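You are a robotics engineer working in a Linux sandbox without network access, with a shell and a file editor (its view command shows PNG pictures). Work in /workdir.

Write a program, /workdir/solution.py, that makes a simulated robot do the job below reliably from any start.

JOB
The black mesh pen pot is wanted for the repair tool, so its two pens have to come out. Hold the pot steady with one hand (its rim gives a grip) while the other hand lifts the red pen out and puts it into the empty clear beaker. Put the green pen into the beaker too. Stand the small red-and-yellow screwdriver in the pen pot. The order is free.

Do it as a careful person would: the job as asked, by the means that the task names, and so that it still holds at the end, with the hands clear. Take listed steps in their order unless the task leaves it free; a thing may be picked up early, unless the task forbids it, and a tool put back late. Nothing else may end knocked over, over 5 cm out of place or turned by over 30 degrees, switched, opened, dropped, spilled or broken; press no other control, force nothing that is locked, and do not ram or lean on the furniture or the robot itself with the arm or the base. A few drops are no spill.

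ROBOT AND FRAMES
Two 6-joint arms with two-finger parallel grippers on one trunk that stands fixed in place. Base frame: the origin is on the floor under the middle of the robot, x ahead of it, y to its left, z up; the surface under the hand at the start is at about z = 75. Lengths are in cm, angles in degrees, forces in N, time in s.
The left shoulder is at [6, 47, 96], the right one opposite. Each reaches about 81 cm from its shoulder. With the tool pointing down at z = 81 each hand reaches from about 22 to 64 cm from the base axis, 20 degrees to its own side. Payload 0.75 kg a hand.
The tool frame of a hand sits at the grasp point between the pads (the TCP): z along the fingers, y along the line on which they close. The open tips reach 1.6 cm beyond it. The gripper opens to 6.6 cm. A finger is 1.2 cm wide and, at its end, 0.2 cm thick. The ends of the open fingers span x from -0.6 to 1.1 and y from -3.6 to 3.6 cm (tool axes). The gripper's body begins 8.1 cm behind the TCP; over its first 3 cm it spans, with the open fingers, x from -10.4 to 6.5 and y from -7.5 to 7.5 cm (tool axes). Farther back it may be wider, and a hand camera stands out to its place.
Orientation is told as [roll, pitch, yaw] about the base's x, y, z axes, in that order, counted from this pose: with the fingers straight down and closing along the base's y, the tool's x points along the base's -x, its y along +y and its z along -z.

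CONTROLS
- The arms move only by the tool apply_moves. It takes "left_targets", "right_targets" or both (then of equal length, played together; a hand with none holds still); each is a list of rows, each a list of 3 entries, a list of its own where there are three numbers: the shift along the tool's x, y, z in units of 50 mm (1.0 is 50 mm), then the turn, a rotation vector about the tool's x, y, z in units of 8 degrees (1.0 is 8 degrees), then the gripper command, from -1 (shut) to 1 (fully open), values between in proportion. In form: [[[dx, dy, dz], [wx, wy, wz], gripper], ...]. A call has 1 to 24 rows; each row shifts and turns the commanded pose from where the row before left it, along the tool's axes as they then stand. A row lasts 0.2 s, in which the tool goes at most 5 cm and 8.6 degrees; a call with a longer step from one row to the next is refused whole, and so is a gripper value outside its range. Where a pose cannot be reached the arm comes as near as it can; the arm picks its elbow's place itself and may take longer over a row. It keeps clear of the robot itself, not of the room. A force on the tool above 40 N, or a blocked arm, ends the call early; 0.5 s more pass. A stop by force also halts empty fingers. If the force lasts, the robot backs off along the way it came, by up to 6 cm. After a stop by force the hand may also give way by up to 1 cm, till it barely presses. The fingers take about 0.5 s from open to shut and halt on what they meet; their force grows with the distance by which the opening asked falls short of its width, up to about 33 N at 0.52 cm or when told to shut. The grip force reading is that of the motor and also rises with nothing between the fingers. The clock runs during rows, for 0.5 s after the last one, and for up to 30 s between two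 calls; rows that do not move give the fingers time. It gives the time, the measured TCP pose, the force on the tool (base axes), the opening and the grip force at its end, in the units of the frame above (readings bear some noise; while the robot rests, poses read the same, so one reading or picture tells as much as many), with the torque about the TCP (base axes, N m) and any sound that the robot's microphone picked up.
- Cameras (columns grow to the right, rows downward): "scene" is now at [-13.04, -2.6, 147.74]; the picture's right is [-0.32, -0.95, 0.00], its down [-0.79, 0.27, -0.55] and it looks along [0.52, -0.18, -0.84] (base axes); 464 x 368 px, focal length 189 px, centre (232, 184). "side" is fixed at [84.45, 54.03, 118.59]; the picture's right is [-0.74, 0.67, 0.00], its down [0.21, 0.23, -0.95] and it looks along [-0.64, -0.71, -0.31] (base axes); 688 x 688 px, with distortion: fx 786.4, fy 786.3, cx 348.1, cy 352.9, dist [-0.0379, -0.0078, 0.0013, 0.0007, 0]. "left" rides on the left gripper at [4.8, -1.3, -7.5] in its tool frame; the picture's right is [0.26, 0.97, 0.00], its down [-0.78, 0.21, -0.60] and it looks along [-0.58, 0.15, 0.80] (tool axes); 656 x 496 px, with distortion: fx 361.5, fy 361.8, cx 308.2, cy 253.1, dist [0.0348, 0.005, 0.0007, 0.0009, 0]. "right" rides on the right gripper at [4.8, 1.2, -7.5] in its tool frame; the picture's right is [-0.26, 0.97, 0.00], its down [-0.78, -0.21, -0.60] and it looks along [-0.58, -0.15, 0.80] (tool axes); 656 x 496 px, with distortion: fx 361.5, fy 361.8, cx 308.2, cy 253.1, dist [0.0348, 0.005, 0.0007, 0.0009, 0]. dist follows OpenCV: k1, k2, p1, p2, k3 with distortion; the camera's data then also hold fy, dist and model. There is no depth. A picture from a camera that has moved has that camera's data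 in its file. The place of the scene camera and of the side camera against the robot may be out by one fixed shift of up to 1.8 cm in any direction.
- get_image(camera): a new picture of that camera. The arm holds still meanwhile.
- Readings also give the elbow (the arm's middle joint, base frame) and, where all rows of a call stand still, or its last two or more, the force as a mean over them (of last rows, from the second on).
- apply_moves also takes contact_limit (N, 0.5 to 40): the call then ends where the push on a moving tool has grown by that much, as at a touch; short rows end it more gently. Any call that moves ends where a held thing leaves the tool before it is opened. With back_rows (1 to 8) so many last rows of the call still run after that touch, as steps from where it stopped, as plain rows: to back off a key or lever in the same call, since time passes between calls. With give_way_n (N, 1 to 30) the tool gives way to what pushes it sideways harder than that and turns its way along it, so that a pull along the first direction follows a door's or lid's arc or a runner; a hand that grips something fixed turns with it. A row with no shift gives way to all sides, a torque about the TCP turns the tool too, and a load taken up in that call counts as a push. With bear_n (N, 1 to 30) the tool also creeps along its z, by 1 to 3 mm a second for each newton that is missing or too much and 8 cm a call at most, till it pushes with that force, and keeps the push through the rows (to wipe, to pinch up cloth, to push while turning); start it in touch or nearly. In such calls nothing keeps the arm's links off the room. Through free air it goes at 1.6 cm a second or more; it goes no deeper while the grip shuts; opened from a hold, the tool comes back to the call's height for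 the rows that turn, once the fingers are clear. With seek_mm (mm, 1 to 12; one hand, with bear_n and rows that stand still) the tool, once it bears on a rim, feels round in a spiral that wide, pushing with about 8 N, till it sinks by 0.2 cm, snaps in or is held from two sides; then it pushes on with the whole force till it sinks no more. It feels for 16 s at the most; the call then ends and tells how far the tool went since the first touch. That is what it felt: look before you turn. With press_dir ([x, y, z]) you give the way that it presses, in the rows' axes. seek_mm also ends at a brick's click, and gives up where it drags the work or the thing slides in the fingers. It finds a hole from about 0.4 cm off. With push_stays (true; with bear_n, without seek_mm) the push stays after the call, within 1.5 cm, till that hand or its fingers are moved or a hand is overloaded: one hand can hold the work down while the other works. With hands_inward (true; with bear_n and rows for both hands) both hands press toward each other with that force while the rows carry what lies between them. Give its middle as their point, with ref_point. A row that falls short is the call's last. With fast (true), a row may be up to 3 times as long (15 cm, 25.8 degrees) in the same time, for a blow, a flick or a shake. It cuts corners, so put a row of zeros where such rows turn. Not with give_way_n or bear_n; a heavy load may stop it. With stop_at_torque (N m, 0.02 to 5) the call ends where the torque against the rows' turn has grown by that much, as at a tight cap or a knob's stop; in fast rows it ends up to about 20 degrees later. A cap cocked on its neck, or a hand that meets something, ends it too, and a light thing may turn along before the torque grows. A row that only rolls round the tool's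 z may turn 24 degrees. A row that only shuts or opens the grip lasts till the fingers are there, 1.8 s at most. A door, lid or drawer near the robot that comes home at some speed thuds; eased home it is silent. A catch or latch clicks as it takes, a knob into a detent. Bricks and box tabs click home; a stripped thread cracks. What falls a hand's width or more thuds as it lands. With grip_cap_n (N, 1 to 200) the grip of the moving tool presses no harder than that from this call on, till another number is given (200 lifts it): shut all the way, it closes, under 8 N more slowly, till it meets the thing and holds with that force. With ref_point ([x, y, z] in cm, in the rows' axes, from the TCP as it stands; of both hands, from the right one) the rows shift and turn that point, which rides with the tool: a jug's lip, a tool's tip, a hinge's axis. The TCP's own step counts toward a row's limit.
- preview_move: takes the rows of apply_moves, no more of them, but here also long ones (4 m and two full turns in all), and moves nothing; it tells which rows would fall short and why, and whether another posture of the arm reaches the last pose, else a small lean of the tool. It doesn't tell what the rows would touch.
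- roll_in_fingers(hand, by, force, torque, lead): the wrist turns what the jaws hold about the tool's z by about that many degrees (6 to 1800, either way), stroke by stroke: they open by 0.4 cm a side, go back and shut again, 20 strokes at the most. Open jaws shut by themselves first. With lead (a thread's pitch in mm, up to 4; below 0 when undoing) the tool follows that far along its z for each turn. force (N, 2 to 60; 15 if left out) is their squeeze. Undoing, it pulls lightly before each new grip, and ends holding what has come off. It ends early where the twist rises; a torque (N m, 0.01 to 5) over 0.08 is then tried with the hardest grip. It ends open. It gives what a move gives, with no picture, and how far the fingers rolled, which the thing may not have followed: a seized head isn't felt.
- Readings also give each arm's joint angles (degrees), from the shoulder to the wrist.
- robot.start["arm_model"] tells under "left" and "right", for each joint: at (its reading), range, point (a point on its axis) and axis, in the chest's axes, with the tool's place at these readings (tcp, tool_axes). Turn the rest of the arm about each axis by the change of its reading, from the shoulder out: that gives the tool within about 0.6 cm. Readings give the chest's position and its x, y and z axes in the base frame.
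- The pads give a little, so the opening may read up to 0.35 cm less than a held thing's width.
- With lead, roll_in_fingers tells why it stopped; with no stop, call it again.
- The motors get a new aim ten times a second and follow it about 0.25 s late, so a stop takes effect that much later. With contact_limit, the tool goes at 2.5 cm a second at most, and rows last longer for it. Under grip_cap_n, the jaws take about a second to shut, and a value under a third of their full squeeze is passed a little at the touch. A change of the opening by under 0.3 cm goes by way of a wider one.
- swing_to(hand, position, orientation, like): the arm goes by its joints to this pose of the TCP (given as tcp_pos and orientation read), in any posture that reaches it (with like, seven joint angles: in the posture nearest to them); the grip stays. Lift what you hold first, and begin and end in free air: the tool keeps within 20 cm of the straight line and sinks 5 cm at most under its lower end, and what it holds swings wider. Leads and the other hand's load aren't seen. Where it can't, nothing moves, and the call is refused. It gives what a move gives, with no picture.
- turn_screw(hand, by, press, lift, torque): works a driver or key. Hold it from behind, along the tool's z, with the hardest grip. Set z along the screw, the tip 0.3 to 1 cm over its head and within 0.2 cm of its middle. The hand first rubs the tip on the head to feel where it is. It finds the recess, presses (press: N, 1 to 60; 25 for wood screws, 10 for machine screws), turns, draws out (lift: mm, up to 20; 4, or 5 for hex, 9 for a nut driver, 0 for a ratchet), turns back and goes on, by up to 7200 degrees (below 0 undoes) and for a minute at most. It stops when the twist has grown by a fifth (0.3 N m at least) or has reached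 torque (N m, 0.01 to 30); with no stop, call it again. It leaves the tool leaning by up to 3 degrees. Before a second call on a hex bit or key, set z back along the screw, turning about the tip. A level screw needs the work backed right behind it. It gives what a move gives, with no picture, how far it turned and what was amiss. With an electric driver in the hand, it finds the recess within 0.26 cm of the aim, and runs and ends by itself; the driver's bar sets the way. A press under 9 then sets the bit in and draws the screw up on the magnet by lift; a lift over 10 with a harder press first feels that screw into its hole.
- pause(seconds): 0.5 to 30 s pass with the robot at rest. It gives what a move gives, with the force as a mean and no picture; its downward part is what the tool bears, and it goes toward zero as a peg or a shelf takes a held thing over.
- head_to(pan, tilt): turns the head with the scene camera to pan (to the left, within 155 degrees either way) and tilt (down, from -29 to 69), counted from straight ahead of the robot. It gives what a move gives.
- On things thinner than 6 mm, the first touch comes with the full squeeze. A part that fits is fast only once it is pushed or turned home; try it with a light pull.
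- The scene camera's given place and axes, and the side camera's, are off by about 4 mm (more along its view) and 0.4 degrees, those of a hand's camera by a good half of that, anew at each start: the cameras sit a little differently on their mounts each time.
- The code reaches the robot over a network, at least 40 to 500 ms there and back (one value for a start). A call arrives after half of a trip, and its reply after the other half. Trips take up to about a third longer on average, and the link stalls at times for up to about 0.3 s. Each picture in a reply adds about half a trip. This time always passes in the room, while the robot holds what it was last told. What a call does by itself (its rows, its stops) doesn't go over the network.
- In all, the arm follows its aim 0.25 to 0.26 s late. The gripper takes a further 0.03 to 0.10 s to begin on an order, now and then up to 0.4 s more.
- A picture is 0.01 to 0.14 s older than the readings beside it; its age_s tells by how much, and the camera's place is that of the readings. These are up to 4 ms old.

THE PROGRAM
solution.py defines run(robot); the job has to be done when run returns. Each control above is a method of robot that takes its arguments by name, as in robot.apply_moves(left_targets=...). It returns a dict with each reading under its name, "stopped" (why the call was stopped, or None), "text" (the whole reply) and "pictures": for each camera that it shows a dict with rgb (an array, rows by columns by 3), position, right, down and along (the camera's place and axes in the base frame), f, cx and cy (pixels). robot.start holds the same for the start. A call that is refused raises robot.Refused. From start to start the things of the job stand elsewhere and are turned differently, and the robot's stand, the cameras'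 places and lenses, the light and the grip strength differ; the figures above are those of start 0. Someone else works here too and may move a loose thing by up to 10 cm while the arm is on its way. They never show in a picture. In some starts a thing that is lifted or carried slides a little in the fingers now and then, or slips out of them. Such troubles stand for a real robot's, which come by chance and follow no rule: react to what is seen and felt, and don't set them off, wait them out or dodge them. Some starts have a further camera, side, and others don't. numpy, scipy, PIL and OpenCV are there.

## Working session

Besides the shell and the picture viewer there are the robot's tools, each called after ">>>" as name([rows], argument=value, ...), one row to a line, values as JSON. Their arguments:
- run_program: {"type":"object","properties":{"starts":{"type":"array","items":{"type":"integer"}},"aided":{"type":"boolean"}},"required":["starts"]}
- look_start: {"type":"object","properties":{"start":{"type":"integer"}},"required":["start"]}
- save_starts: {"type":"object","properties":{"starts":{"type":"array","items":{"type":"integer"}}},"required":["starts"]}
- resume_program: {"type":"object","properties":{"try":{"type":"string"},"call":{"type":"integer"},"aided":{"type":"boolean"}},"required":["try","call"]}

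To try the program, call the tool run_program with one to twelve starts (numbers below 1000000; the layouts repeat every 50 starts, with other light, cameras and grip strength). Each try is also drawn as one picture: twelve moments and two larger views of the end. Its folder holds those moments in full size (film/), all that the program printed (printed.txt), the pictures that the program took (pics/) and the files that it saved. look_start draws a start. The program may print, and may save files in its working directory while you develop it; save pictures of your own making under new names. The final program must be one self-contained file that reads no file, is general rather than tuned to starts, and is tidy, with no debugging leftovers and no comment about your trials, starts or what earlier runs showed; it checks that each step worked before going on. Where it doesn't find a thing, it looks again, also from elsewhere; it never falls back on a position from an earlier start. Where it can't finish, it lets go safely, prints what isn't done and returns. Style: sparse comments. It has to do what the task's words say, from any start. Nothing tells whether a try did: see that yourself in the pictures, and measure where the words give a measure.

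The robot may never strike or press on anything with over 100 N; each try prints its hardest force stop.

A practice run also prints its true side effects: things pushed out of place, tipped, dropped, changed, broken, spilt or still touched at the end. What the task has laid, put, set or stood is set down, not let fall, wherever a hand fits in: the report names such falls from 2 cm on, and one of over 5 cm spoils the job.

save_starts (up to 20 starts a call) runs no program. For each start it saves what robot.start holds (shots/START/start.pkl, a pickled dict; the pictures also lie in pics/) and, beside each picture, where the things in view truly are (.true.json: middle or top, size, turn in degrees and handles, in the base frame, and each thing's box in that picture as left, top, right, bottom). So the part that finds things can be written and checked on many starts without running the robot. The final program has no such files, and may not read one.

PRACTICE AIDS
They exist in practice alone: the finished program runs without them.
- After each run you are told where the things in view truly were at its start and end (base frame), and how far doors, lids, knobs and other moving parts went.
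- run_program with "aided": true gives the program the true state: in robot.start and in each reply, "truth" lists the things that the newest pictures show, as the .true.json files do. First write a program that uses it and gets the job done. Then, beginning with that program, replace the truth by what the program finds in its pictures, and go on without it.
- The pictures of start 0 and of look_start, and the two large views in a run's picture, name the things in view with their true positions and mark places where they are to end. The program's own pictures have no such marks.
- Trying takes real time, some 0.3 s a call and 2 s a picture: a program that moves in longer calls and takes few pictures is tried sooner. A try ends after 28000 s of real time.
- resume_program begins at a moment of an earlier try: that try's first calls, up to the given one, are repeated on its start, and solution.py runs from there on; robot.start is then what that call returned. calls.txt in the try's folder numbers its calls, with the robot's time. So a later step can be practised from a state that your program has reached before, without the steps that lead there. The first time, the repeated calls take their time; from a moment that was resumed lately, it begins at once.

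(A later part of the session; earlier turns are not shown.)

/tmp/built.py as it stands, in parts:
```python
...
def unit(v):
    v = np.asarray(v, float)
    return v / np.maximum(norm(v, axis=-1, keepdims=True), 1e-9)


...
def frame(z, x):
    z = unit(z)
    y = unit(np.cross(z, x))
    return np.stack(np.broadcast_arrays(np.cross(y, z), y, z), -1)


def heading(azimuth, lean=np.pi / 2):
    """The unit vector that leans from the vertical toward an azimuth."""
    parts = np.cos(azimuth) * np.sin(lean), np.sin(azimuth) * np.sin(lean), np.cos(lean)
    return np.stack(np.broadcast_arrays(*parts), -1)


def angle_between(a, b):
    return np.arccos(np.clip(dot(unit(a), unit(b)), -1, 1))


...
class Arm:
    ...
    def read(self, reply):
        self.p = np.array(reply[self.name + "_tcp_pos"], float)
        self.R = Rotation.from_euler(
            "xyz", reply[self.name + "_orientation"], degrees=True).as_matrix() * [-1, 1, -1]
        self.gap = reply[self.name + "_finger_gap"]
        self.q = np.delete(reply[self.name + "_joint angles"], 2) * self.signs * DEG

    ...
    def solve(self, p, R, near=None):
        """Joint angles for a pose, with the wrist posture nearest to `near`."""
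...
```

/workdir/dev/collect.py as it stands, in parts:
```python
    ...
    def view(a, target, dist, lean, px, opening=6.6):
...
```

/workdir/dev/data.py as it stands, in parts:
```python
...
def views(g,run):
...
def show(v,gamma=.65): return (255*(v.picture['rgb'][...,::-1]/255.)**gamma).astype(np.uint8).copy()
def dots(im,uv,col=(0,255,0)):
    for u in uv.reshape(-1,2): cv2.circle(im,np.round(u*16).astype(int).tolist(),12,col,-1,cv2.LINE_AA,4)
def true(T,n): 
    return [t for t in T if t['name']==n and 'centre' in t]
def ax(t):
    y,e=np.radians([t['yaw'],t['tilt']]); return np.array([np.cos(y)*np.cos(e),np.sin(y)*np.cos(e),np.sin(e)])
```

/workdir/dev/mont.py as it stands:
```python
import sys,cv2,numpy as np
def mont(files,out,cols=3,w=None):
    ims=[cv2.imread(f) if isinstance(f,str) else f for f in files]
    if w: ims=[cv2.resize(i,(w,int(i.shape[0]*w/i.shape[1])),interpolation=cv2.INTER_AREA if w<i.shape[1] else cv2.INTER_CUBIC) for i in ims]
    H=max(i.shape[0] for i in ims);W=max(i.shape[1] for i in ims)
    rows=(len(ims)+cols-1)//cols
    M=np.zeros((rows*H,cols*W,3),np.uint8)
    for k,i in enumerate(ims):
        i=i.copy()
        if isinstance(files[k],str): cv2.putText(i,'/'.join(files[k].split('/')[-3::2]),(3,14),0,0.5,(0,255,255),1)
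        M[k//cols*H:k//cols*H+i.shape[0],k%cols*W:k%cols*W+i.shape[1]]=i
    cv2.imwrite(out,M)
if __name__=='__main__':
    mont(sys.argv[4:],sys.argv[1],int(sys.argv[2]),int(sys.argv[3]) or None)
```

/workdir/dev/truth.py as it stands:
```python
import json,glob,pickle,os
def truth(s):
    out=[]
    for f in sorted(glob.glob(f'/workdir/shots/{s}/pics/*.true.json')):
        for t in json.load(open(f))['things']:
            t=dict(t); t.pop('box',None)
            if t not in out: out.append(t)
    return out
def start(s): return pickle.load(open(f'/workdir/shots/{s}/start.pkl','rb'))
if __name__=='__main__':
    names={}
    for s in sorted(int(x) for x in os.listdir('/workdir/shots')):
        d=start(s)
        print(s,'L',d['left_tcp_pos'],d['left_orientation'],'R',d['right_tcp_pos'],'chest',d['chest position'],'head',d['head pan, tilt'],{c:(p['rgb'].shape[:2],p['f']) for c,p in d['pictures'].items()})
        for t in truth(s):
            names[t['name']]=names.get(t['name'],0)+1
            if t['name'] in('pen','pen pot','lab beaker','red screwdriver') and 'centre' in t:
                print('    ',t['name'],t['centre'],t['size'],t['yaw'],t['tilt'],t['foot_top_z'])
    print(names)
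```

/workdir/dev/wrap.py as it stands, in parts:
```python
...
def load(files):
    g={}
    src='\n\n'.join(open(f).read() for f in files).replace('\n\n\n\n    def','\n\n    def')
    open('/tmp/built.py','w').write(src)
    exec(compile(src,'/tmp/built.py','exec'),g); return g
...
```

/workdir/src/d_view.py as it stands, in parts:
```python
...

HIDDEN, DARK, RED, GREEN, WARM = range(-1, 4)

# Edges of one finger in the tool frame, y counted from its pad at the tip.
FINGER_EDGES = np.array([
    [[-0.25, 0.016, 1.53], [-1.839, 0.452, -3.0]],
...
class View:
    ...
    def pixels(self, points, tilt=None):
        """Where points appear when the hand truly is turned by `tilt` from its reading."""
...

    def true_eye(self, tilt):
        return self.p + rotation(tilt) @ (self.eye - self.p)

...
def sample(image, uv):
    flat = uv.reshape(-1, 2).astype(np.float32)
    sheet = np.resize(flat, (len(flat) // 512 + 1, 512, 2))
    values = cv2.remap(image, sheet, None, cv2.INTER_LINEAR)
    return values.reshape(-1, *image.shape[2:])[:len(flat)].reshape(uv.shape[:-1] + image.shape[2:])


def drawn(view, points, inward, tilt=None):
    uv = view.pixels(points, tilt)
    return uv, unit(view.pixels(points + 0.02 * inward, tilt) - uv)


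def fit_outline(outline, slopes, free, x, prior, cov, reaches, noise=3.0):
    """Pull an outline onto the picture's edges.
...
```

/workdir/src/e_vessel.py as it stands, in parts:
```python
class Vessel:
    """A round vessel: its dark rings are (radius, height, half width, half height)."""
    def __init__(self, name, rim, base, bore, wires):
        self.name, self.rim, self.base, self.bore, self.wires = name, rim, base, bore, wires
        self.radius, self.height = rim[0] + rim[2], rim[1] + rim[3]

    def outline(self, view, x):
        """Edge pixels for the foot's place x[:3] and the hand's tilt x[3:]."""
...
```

View /workdir/dev/m1.png

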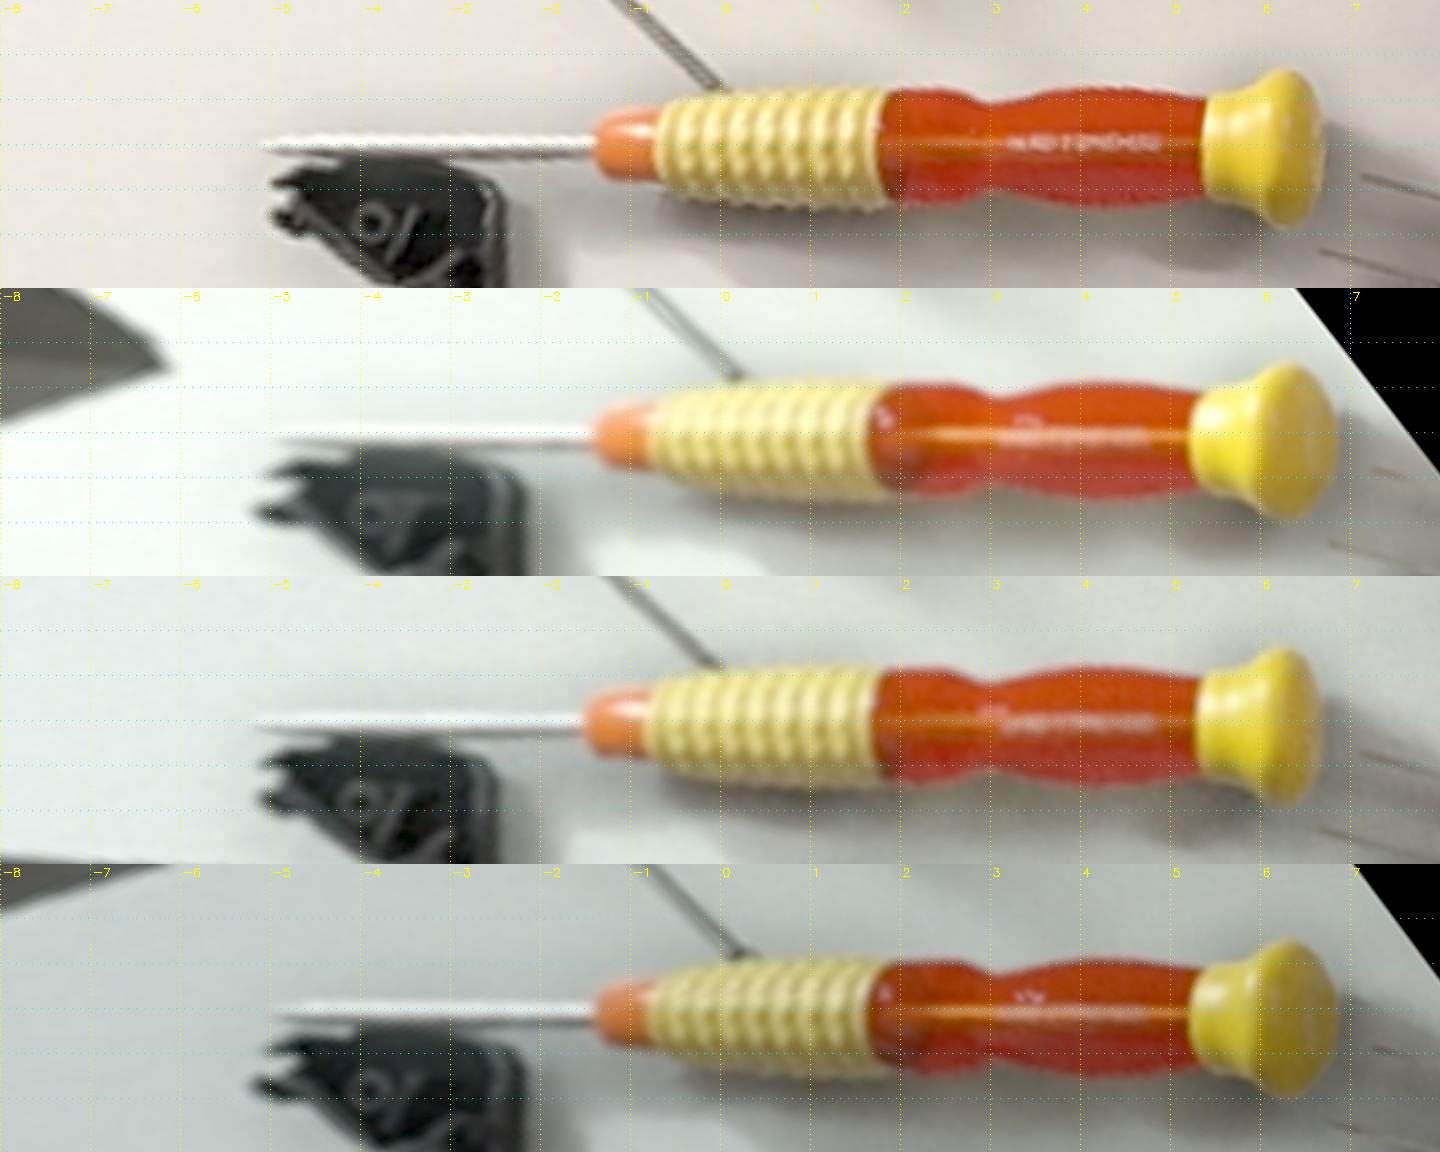

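```bash
cd /workdir; cat > src/f_rod.py <<'E'
class Rod:
    """A pen or screwdriver, measured from the foot on which it is to stand.

    shape: (distance, radius); bands: (from, to, map that stands out there);
    borders: (distance, side on which the map is higher, map).
    """

    def __init__(self, name, shape, bands, borders, grips):
        self.name, self.shape, self.grips = name, np.array(shape).T, grips
        self.length, self.girth = shape[-1][0], self.shape[1].max()
        self.band = bands[0]
        marks = [(s, turn, 0, channel) for a, b, channel in bands for turn in (-90, 90)
                 for s in np.linspace(a, b, int((b - a) / 0.4) + 1)]
        marks += [(s, turn, side, channel) for s, side, channel in borders
                  for turn in (-24, -8, 8, 24)]
        self.marks = np.array(marks).T
        self.foot = self.axis = self.place = None

    def radius(self, s):
        return np.interp(s, *self.shape)

    def at(self, s):
        return self.foot + np.multiply.outer(s, self.axis)

    def spheres(self, count=12):
        s = np.linspace(0.3, self.length - 0.3, count)
        return np.c_[self.at(s), self.radius(s)]

    def outline(self, view, x, tilt):
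        """Edge pixels for the foot at x[:3] and the axis through x[3:]."""
        s, turn, side, channel = self.marks[..., None]
        axis = unit(x[..., None, 3:] - x[..., None, :3])
        centre = x[..., None, :3] + s * axis
        across = unit(np.cross(axis, view.true_eye(tilt) - centre))
        radial = np.cos(turn * DEG) * np.cross(across, axis) + np.sin(turn * DEG) * across
        inward = np.where(side, side * axis, -radial)
        uv, normal = drawn(view, centre + self.radius(s) * radial, inward, tilt)
        return uv, normal, channel[:, 0].astype(int)

    def colour(self, view, x, tilt):
        """How far the main band's colour stands out from the picture as a whole."""
        a, b, channel = self.band
        axis = unit(x[..., None, 3:] - x[..., None, :3])
        uv = view.pixels(x[..., None, :3] + np.linspace(a, b, 12)[:, None] * axis, tilt)
        free = sample(view.free, uv)
        excess = sample(view.maps[channel], uv) - np.median(view.maps[channel])
        return dot(free, np.clip(excess / TINT[channel], 0, 1)) / np.maximum(free.sum(-1), 3)

    def fit(self, view, guesses, spread, tilt):
        """The best fit among guesses, each as uncertain as spread(guess): x and its quality."""
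        def outline(x):
            return self.outline(view, x, tilt)

        guesses = guesses[np.argsort(-self.colour(view, guesses, tilt))[:1500]]
        scale = view.scale(np.median(guesses[:, 3:], axis=0))
        uv, normal, channel = outline(guesses)
        slopes = view.slopes(max(0.2 * scale, 1.5), WIRE * scale)
        score = 0
        for c in set(channel):
            pick = channel == c
            rise = dot(sample(slopes[c], uv[:, pick]), normal[:, pick])
            score = score + dot(np.tanh(rise / 0.12), sample(view.free, uv[:, pick]))
        grain, fits = np.clip(scale / 18, 0.7, 1.6), []
        slopes = view.slopes(grain, WIRE * scale)
        for guess in guesses[np.argsort(-score)[:8]]:
            cov = spread(guess)
            x, _, matched, visible = fit_outline(outline, slopes, view.free, guess, guess, cov,
                                                 grain * np.array([5, 3.5, 2.5, 2.5]), 2.0)
            matched -= 0.5 * (x - guess) @ np.linalg.solve(cov, x - guess)
            fits.append((matched, matched / max(visible, 20) * self.colour(view, x, tilt), x))
        _, quality, x = max(fits, key=lambda fit: fit[0])
        return x, quality

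    def fit_standing(self, view, vessel, tilt):
        n, inner = 6000, vessel.bore - self.shape[1, 0]
        foot = heading(RNG.uniform(0, 2 * np.pi, n)) * inner * RNG.uniform(size=(n, 1)) ** 0.25
        level = min(vessel.height - 0.2, self.length - 2.5)
        head = heading(RNG.uniform(0, 2 * np.pi, n)) * (vessel.bore - self.girth) + level * UP
        guesses = np.hstack([foot + (FLOOR + 0.5 * self.shape[1, 0]) * UP, head])

        def spread(guess):
            along = np.r_[0, 0, 0, unit(np.cross(UP, guess[3:] - vessel.foot))]
            give = 0.12 if self.length > vessel.height + 3 else 0.8
            return np.diag(np.array([0.6, 0.6, 0.2, give, give, 0.02]) ** 2) + np.outer(along, along)

        return self.fit(view, guesses + np.tile(vessel.foot, 2), spread, tilt)

    def fit_lying(self, view, allowed):
        """Guesses start from pixels of the rod's colour whose spots on the table are allowed."""
        a, b, channel = self.band
        tint = view.maps[channel]
        rows, columns = np.nonzero((tint - cv2.blur(tint, (61, 61)) > 0.5 * TINT[channel]) * view.free)
        spots = view.spots(np.c_[columns, rows], TABLE + self.radius(self.grips[0]))
        spots = spots[allowed(spots)]
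        if not len(spots):
            return None, 0
        cells = np.unique(np.round(spots / 0.3), axis=0) * 0.3
        n = min(40 * len(cells) + 2000, 30000)
        middle = cells[RNG.integers(len(cells), size=n)] + RNG.uniform(-0.15, 0.15, (n, 3))
        middle[:, 2] = spots[0, 2]
        axis = heading(RNG.uniform(0, 2 * np.pi, n))
        foot = middle - (a + b) / 2 * axis
        loose = np.kron(np.ones((2, 2)), np.diag([1, 1, 0.25])) + np.diag([0.5, 0.5, 0.1] * 2)
        return self.fit(view, np.hstack([foot, foot + self.length * axis]), lambda _: loose,
                        np.zeros(3))


def pen(name, channel):
    return Rod(name, [(0, 0.48), (8.7, 0.5), (12.1, 0.42), (12.2, 0.33), (14.2, 0.08)],
               [(0.5, 8.4, channel), (9, 11.9, DARK)], [(0.1, 1, channel), (8.7, -1, channel)],
               (9.8, 11.7))


def screwdriver():
    shape = [(0, 0.12), (3.75, 0.14), (3.8, 0.33), (4.5, 0.42), (4.6, 0.53), (5.8, 0.65),
             (7.6, 0.65), (8.15, 0.5), (8.8, 0.62), (9.4, 0.66), (10, 0.62), (10.65, 0.52),
             (11.05, 0.68), (11.35, 0.87), (11.65, 0.6)]
    return Rod("screwdriver", shape, [(7.2, 10.45, RED), (4.1, 6.95, WARM), (11.35, 11.35, WARM)],
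               [(3.8, 1, RED), (4.55, -1, RED), (7.07, 1, RED), (10.65, -1, RED)], (9.3, 9.6))
E
python - <<'E'
import re
s=open('/workdir/src/d_view.py').read()
s=s.replace("HIDDEN, DARK, RED, GREEN, WARM = range(-1, 4)\n","HIDDEN, DARK, RED, GREEN, WARM = range(-1, 4)\nTINT = {RED: 0.45, GREEN: 0.22}\nWIRE, FLOOR = 0.17, 0.35\n")
s=s.replace('''    def true_eye(self''','''    def spots(self, uv, level):
        """Where the pixels' rays meet a level plane."""
        xy = (uv + 0.5 - [self.picture["cx"], self.picture["cy"]]) / self.picture["f"]
        xy /= 1 + self.picture.get("dist", [0])[0] * dot(xy, xy)[:, None]
        rays = xy @ self.axes[:2] + self.axes[2]
        return self.eye + rays * (level - self.eye[2]) / np.minimum(rays[:, 2:], -1e-3)

    def true_eye(self''')
open('/workdir/src/d_view.py','w').write(s)
s=open('/workdir/src/e_vessel.py').read()
s=s.replace("rim[1] + rim[3]\n","rim[1] + rim[3]\n        self.foot = None\n",1)
s+='''

def pen_pot():
    return Vessel("pen pot", (3.85, 9.45, 0.14, 0.35), (3.88, 0.53, 0.12, 0.53), 3.63, WIRE)


def beaker():
    return Vessel("beaker", (3.45, 9.35, 0.09, 0.14), None, 3.15, 0)
'''
open('/workdir/src/e_vessel.py','w').write(s)
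E
cat > dev/trod.py <<'E'
from data import *
g=wrap.load(sorted(glob.glob('/workdir/src/[a-f]_*.py'))); globals().update(g)
import time
ims=[]
for run in sorted(glob.glob('/workdir/runs/007*')):
  for k,v in enumerate(views(g,run)):
    T=v.start['truth']
    if k in(1,3,4,5):
        P=pen_pot(); c=np.array(true(T,'pen pot')[0]['centre']); c[2]=75
        x,_,q=P.fit(v,np.r_[c,0,0,0],np.diag(np.array([.6,.6,.4,.04,.04,.04])**2)); P.foot=x[:3]
        pens=true(T,'pen'); a=ax(pens[0]); pens.sort(key=lambda t:np.cross(a,t['centre'])[2])
        im=show(v)
        for r,t in zip((pen('r',RED),pen('g',GREEN)),pens):
            t0=time.time(); y,qq=r.fit_standing(v,P,x[3:]); t0=time.time()-t0
            u=unit(y[3:]-y[:3]); e=y[:3]+10.3*u-P.foot-(t['centre']+3.2*ax(t)-c); F=frame(ax(t),UP)
            print(run[-7:],k,r.name,'q %.2f %.2f t %.2f'%(q,qq,t0),'err',e@F,'ang',(u@F)[:2]/DEG,'view',(angle_between(ax(t),v.eye-t['centre'])/DEG).round())
            dots(im,r.outline(v,y,x[3:])[0],(255,255,0))
        u=v.pixels(P.foot+6*UP,x[3:]).astype(int); h=int(v.scale(P.foot+8*UP)*5.5); im=np.pad(im,((200,200),(200,200),(0,0))); ims.append(im[u[1]+200-h:u[1]+200+h,u[0]+200-h:u[0]+200+h])
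    if k in(1,4,6):
        r=screwdriver(); t=true(T,'red screwdriver')[0]
        t0=time.time(); y,qq=r.fit_lying(v,lambda s:(s[:,0]<75)&(abs(s[:,1])<45)); t0=time.time()-t0
        u=unit(y[3:]-y[:3]); print(run[-7:],k,'   SD q %.2f t %.2f'%(qq,t0),y[:3]+9.4*u-t['centre']-4.3*ax(t),(u@frame(ax(t),UP))[:2]/DEG)
mont(ims,'/workdir/dev/m1.png',6,270)
E
cd dev; python trod.py
```

```text
_start0 1 r q 0.82 0.72 t 0.13 err [-0.1   0.14  0.29] ang [0.28 3.33] view 29.0
_start0 1 g q 0.82 0.63 t 0.12 err [-0.21  0.08  0.28] ang [-0.22  2.69] view 29.0
_start0 1    SD q 1.00 t 0.16 [ 2.1  -0.2  -0.15] [-0.89  0.57]
_start0 3 r q 0.83 0.60 t 0.11 err [-0.07  0.19  0.21] ang [0.27 3.38] view 24.0
_start0 3 g q 0.83 0.50 t 0.11 err [-0.2   0.14  0.19] ang [-0.49  3.35] view 24.0
_start0 4 r q 0.76 0.72 t 0.11 err [-0.15 -0.12  0.35] ang [ 1.01 -1.19] view 54.0
_start0 4 g q 0.76 0.67 t 0.10 err [-0.15 -0.02  0.35] ang [ 1.49 -0.81] view 54.0
_start0 4    SD q 0.86 t 0.13 [ 0.97 -0.87 -0.2 ] [-0.53  2.26]
_start0 5 r q 0.79 0.83 t 0.11 err [-0.15 -0.09  0.3 ] ang [ 0.83 -0.27] view 44.0
_start0 5 g q 0.79 0.77 t 0.11 err [-0.11 -0.1   0.33] ang [ 2.59 -0.25] view 43.0
_start0 6    SD q 0.98 t 0.13 [ 0.65  0.24 -0.54] [-0.64  0.96]
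start12 1 r q 0.99 0.43 t 0.13 err [-0.02  0.56  0.2 ] ang [0.31 5.89] view 12.0
start12 1 g q 0.99 0.18 t 0.11 err [-0.31  0.69  0.16] ang [-1.58  5.94] view 12.0
start12 1    SD q 1.00 t 0.15 [ 4.23  0.52 -0.09] [-1.48  0.63]
start12 3 r q 1.00 0.35 t 0.13 err [-0.24 -0.48  0.16] ang [-0.99 -3.18] view 16.0
start12 3 g q 1.00 0.33 t 0.13 err [-0.06 -0.32  0.25] ang [ 0.44 -1.58] view 15.0
start12 4 r q 0.82 0.74 t 0.12 err [-0.18  0.02  0.3 ] ang [0.87 0.87] view 52.0
start12 4 g q 0.82 0.74 t 0.11 err [-0.2  -0.    0.31] ang [0.4  0.78] view 53.0
start12 4    SD q 0.86 t 0.14 [-0.05  1.53 -0.24] [-0.67  1.52]
start12 5 r q 0.84 0.83 t 0.12 err [-0.16  0.06  0.29] ang [1.58 2.13] view 47.0
start12 5 g q 0.84 0.82 t 0.12 err [-0.2   0.03  0.32] ang [2.06 2.  ] view 47.0
start12 6    SD q 0.99 t 0.14 [ 0.74  0.76 -0.25] [-1.19  2.22]
start13 1 r q 0.88 0.79 t 0.13 err [-0.19 -0.04  0.32] ang [1.1  2.81] view 42.0
start13 1 g q 0.88 0.82 t 0.11 err [-0.19 -0.02  0.34] ang [1.22 2.79] view 42.0
start13 1    SD q 0.96 t 0.15 [-0.56 -1.45 -0.19] [-0.9  -0.09]
start13 3 r q 0.89 0.80 t 0.12 err [-0.18 -0.17  0.2 ] ang [1.07 2.26] view 43.0
start13 3 g q 0.89 0.68 t 0.13 err [-0.16 -0.11  0.25] ang [1.14 1.24] view 44.0
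start13 4 r q 0.96 0.09 t 0.12 err [-0.28 -0.69  0.03] ang [-2.66 -4.81] view 4.0
start13 4 g q 0.96 0.04 t 0.11 err [-0.3   0.35  0.25] ang [-0.91  4.3 ] view 5.0
start13 4    SD q 0.78 t 0.13 [-0.52 -1.   -0.21] [-0.6   2.61]
start13 5 r q 0.98 0.62 t 0.11 err [-0.09  0.13  0.15] ang [-0.03  3.69] view 18.0
start13 5 g q 0.98 0.65 t 0.11 err [-0.19  0.09  0.14] ang [-0.63  2.87] view 19.0
start13 6    SD q 0.91 t 0.13 [ 0.52  0.43 -0.83] [-0.23  2.64]
start28 1 r q 0.96 0.82 t 0.13 err [-0.15 -0.15  0.28] ang [0.25 2.9 ] view 59.0
start28 1 g q 0.96 0.88 t 0.10 err [-0.19 -0.17  0.35] ang [0.91 3.72] view 58.0
start28 1    SD q 0.91 t 0.15 [ 1.15  2.26 -0.16] [-0.69  1.27]
start28 3 r q 0.89 0.72 t 0.12 err [-0.14 -0.17  0.23] ang [1.43 2.12] view 55.0
start28 3 g q 0.89 0.83 t 0.12 err [-0.15 -0.2   0.29] ang [1.27 2.3 ] view 55.0
start28 4 r q 0.99 0.69 t 0.12 err [-0.    0.44  0.13] ang [-0.17  6.23] view 19.0
start28 4 g q 0.99 0.52 t 0.12 err [-0.3   0.47  0.15] ang [-1.21  7.17] view 19.0
start28 4    SD q 0.79 t 0.14 [ 1.75 -2.16 -0.18] [-0.58 -1.17]
start28 5 r q 0.99 0.57 t 0.11 err [-0.04  0.16  0.2 ] ang [0.45 2.72] view 21.0
start28 5 g q 0.99 0.55 t 0.11 err [-0.18  0.06  0.11] ang [-0.69  2.21] view 20.0
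start28 6    SD q 0.89 t 0.14 [ 0.54 -0.1  -0.74] [ 0.36 -2.85]
_start3 1 r q 0.99 0.39 t 0.11 err [-0.28 -0.92  0.16] ang [-1.5  -5.88] view 10.0
_start3 1 g q 0.99 0.15 t 0.11 err [ 0.91 -1.54 -0.41] ang [  2.49 -13.87] view 10.0
_start3 1    SD q 0.77 t 0.14 [-1.72  2.25 -0.23] [-0.99 -6.11]
_start3 3 r q 0.99 0.37 t 0.12 err [-0.12  0.01  0.01] ang [-1.48 -1.06] view 11.0
_start3 3 g q 0.99 0.49 t 0.12 err [ 0.92 -1.65  0.01] ang [  5.59 -11.19] view 9.0
_start3 4 r q 0.87 0.75 t 0.13 err [-0.24 -0.25  0.42] ang [ 1.65 -1.21] view 53.0
_start3 4 g q 0.87 0.77 t 0.11 err [-0.08 -0.31  0.32] ang [ 1.38 -1.62] view 53.0
_start3 4    SD q 0.91 t 0.14 [ 1.45  1.14 -0.21] [-0.65 -3.7 ]
_start3 5 r q 0.80 0.81 t 0.12 err [-0.22 -0.23  0.31] ang [ 1.43 -0.5 ] view 47.0
_start3 5 g q 0.80 0.79 t 0.12 err [-0.07 -0.31  0.24] ang [ 2.12 -0.69] view 47.0
_start3 6    SD q 0.92 t 0.13 [ 0.49  0.06 -0.57] [-0.07 -3.87]
_start8 1 r q 0.84 0.72 t 0.12 err [-0.07  0.17  0.22] ang [0.36 2.97] view 49.0
_start8 1 g q 0.84 0.77 t 0.10 err [-0.28  0.19  0.37] ang [1.04 1.98] view 48.0
_start8 1    SD q 0.98 t 0.14 [ 2.52 -1.31 -0.12] [-0.94  3.84]
_start8 3 r q 0.69 0.87 t 0.12 err [-0.06  0.14  0.19] ang [1.23 2.54] view 42.0
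_start8 3 g q 0.69 0.84 t 0.11 err [-0.24  0.14  0.28] ang [1.57 1.75] view 42.0
_start8 4 r q 0.88 0.72 t 0.12 err [-0.1   0.15  0.11] ang [-1.58  2.04] view 11.0
_start8 4 g q 0.88 0.45 t 0.12 err [-0.29  0.15  0.25] ang [-1.12  1.88] view 11.0
_start8 4    SD q 0.78 t 0.16 [ 0.3  -0.3  -0.11] [-0.66 -1.28]
_start8 5 r q 0.82 0.80 t 0.13 err [-0.09  0.    0.21] ang [0.32 0.76] view 23.0
_start8 5 g q 0.82 0.70 t 0.11 err [-0.2   0.04  0.22] ang [ 0.27 -0.1 ] view 23.0
_start8 6    SD q 0.99 t 0.15 [ 0.55 -0.05 -0.6 ] [-0.41  0.05]
```

View /workdir/dev/m1.png

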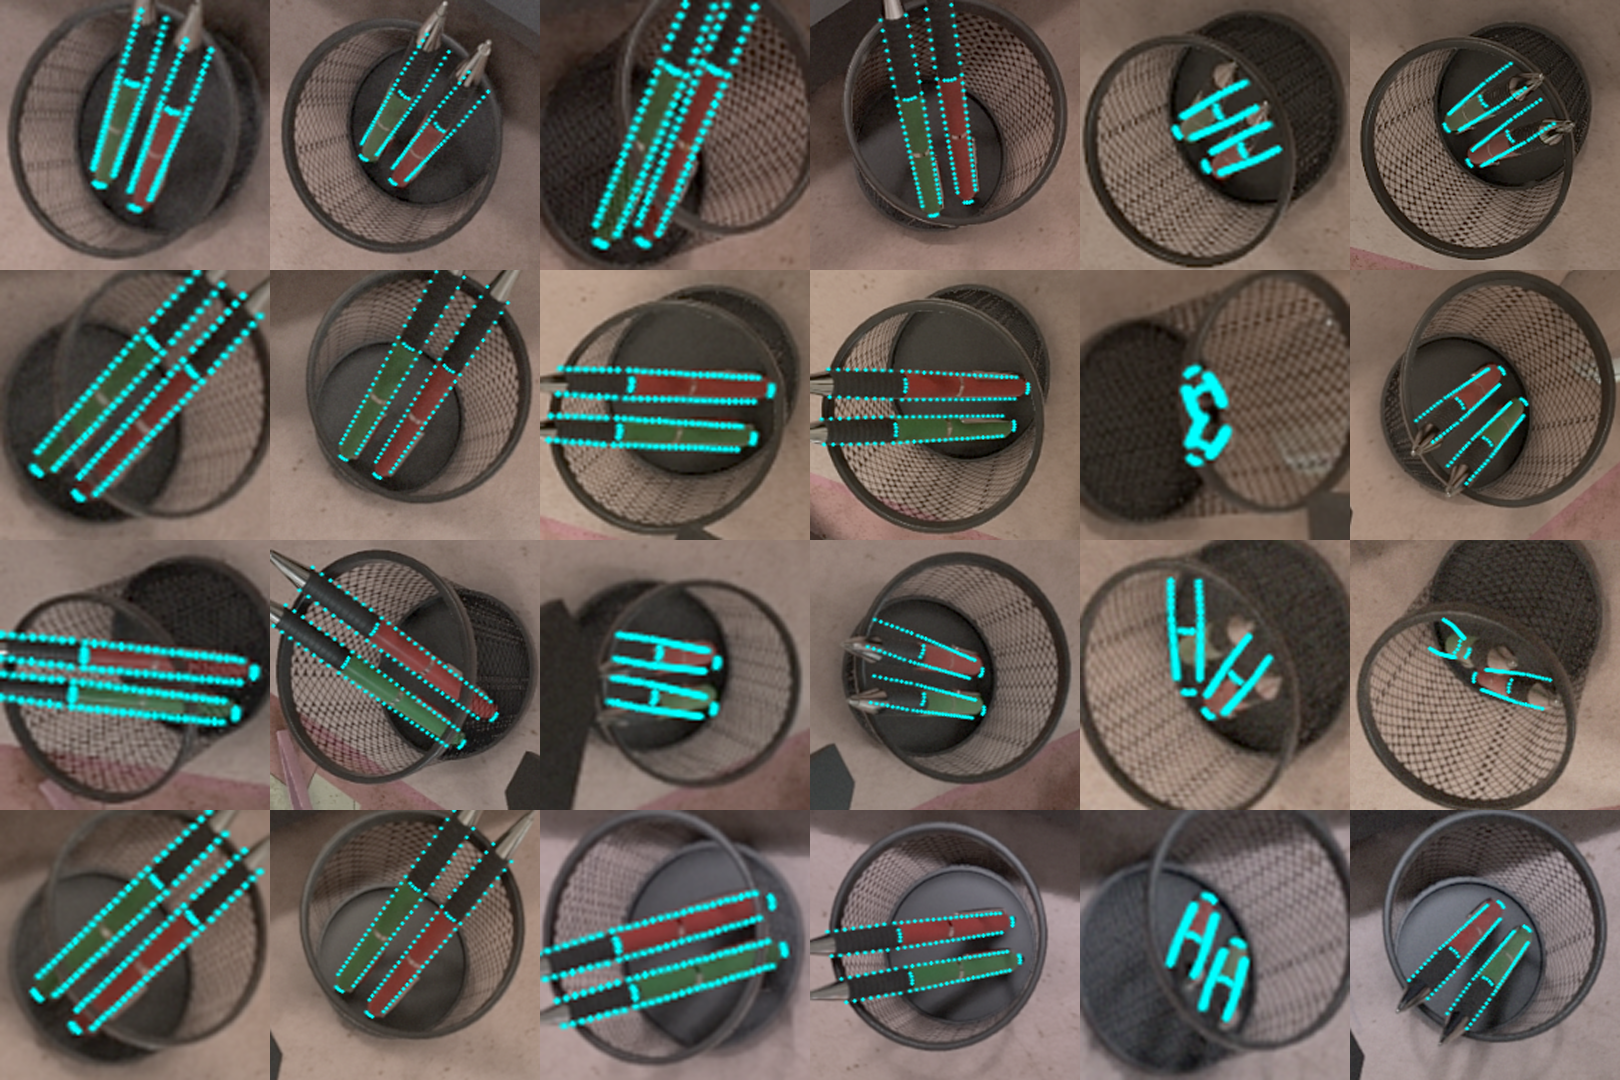

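```bash
cd /workdir/dev; python -c "
from truth import *
import numpy as np
D={}
for s in range(40):
    for t in truth(s):
        if 'foot_top_z' in t and 'centre' in t and (t['foot_top_z'][1]>79 or t['centre'][0]<44): D.setdefault(t['name'],[]).append(t['centre']+t['size']+t['foot_top_z'])
np.set_printoptions(precision=0,suppress=True,linewidth=200)
for k,v in D.items(): v=np.array(v); print(k,len(v),v[:,:3].min(0),v[:,:3].max(0),v[0,3:])
"
```

```text
pen pot 40 [ 23. -18.  80.] [36.  6. 80.] [ 8.  8. 10. 75. 85.]
pen 80 [ 22. -19.  81.] [37.  6. 81.] [14.  1.  1. 75. 88.]
lab beaker 40 [22. -6. 80.] [39. 30. 80.] [ 8.  7. 10. 75. 84.]
worn battery pack 25 [42. -9. 75.] [42.  1. 75.] [ 5.  4.  1. 75. 76.]
pair of tweezers 17 [ 43. -25.  76.] [ 43. -15.  76.] [11.  0.  1. 75. 76.]
```

```bash
cd /workdir/dev; python -c "
from truth import *
import numpy as np
D={}
for s in range(40):
    for t in truth(s): D.setdefault(t['name'],t)
for k,v in D.items(): print(v)
" | cut -c1-170 | head -30; cd ..; python dev/mont.py dev/m1.png 2 800 runs/007_start0/pics/015_scene.png runs/007_start28/pics/015_scene.png
```

```text
{'name': 'pen pot', 'centre': [23.3, -1.8, 79.9], 'size': [8.0, 8.0, 9.8], 'yaw': 169.0, 'tilt': 0, 'foot_top_z': [75.0, 84.8]}
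{'name': 'pen', 'centre': [22.7, -0.8, 81.4], 'size': [14.2, 1.2, 1.0], 'yaw': 169.0, 'tilt': 57, 'foot_top_z': [75.2, 87.7]}
{'name': 'beaker', 'top': [33.5, 9.8, 75.4], 'size': [4.7, 4.7], 'yaw': 55.0}
{'name': 'red screwdriver', 'centre': [53.1, -12.2, 75.7], 'size': [10.7, 1.3, 1.4], 'yaw': -151.0, 'tilt': 1, 'foot_top_z': [74.9, 76.4]}
{'name': 'lab beaker', 'centre': [33.4, 9.7, 79.7], 'size': [7.5, 7.1, 9.5], 'yaw': 55.0, 'tilt': 0, 'foot_top_z': [75.0, 84.5]}
{'name': 'thumb stick', 'centre': [42.6, -2.0, 78.2], 'moves': 'turns', 'axis': [0.6, 0.8, 0.01], 'pivot': [42.6, -2.1, 77.7], 'now': -0.0, 'shut_open': [0.0, 20.0]}
{'name': 'ribbon cable', 'centre': [45.4, -4.3, 77.7], 'moves': 'turns', 'axis': [0.6, 0.8, 0.01], 'pivot': [45.0, -3.8, 77.0], 'now': 0.1, 'shut_open': [0.0, 50.0]}
{'name': 'ribbon loop', 'centre': [47.1, -5.3, 78.1], 'moves': 'turns', 'axis': [-0.2, -0.98, -0.01], 'pivot': [45.9, -5.2, 78.0], 'now': -0.0, 'shut_open': [0.0, 50.0]}
{'name': 'worn battery pack', 'centre': [41.8, -4.4, 75.3], 'size': [5.3, 3.5, 0.7], 'yaw': -34.0, 'tilt': 0, 'foot_top_z': [75.0, 75.7]}
{'name': 'pair of tweezers', 'centre': [43.2, -19.9, 75.5], 'size': [11.4, 0.3, 1.0], 'yaw': -134.0, 'tilt': 0, 'foot_top_z': [75.0, 76.0]}
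{'name': 'opened gamepad', 'centre': [46.6, -1.6, 76.6], 'size': [14.7, 12.1, 3.1], 'yaw': -90.0, 'tilt': 0, 'foot_top_z': [74.9, 78.2]}
{'name': 'flex contact pad', 'centre': [49.6, -7.6, 78.3], 'moves': 'turns', 'axis': [0.86, -0.51, 0.0], 'pivot': [52.6, -6.2, 78.3], 'now': 1.5, 'shut_open': [0.0, 50.0]
{'name': 'tweezer leg', 'centre': [42.8, -21.1, 75.5], 'moves': 'turns', 'axis': [0.0, 0.0, 1.0], 'pivot': [39.3, -24.0, 75.5], 'now': -0.0, 'shut_open': [0.0, 4.0]}
{'name': 'flex tail', 'centre': [57.3, -7.4, 78.4], 'moves': 'turns', 'axis': [0.95, -0.3, 0.0], 'pivot': [58.5, -8.7, 78.4], 'now': -0.0, 'shut_open': [0.0, 50.0]}
{'name': 'key board', 'centre': [55.6, -9.1, 77.2], 'size': [5.7, 8.3, 0.3], 'yaw': -90.0, 'tilt': 0, 'foot_top_z': [77.0, 77.3]}
{'name': 'swivel cap', 'centre': [47.9, -15.1, 75.8], 'moves': 'turns', 'axis': [-0.87, -0.49, 0.03], 'pivot': [48.0, -15.1, 75.8], 'now': -0.0, 'shut_open': [0.0, 360.0]
{'name': 'inner frame', 'centre': [49.3, -19.3, 75.7], 'size': [12.5, 6.4, 1.4], 'yaw': -123.0, 'tilt': 0, 'foot_top_z': [75.0, 76.5]}[ WARN:0@0.011] global loadsave.cpp:275 findDecoder imread_('runs/007_start28/pics/015_scene.png'): can't open/read file: check file path/integrity
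Traceback (most recent call last):
  File "/workdir/dev/mont.py", line 14, in <module>
    mont(sys.argv[4:],sys.argv[1],int(sys.argv[2]),int(sys.argv[3]) or None)
    ~~~~^^^^^^^^^^^^^^^^^^^^^^^^^^^^^^^^^^^^^^^^^^^^^^^^^^^^^^^^^^^^^^^^^^^^
  File "/workdir/dev/mont.py", line 4, in mont
    if w: ims=[cv2.resize(i,(w,int(i.shape[0]*w/i.shape[1])),interpolation=cv2.INTER_AREA if w<i.shape[1] else cv2.INTER_CUBIC) for i in ims]
                                   ^^^^^^^
AttributeError: 'NoneType' object has no attribute 'shape'
```

View /workdir/dev/m1.png

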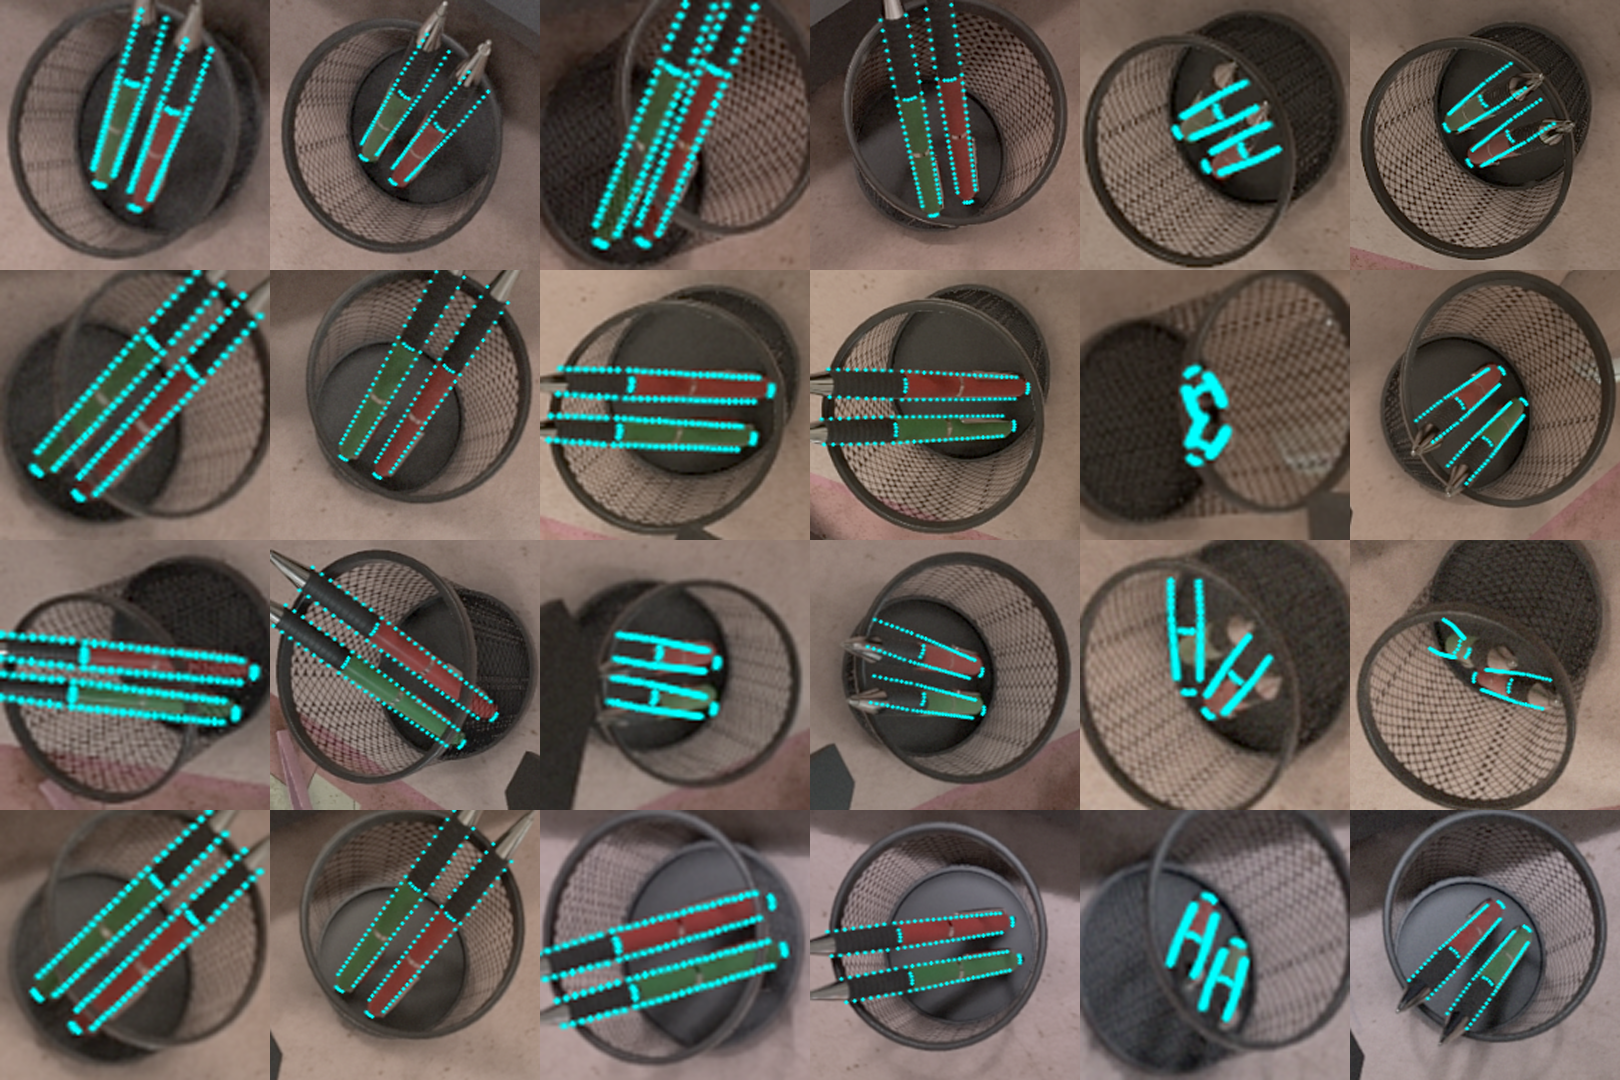

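```bash
cd /workdir; python dev/mont.py dev/m1.png 2 760 runs/007_start0/pics/015_scene.png $(ls runs/007_start28/pics/*scene.png | tail -1)
```

```text
(no output)
```

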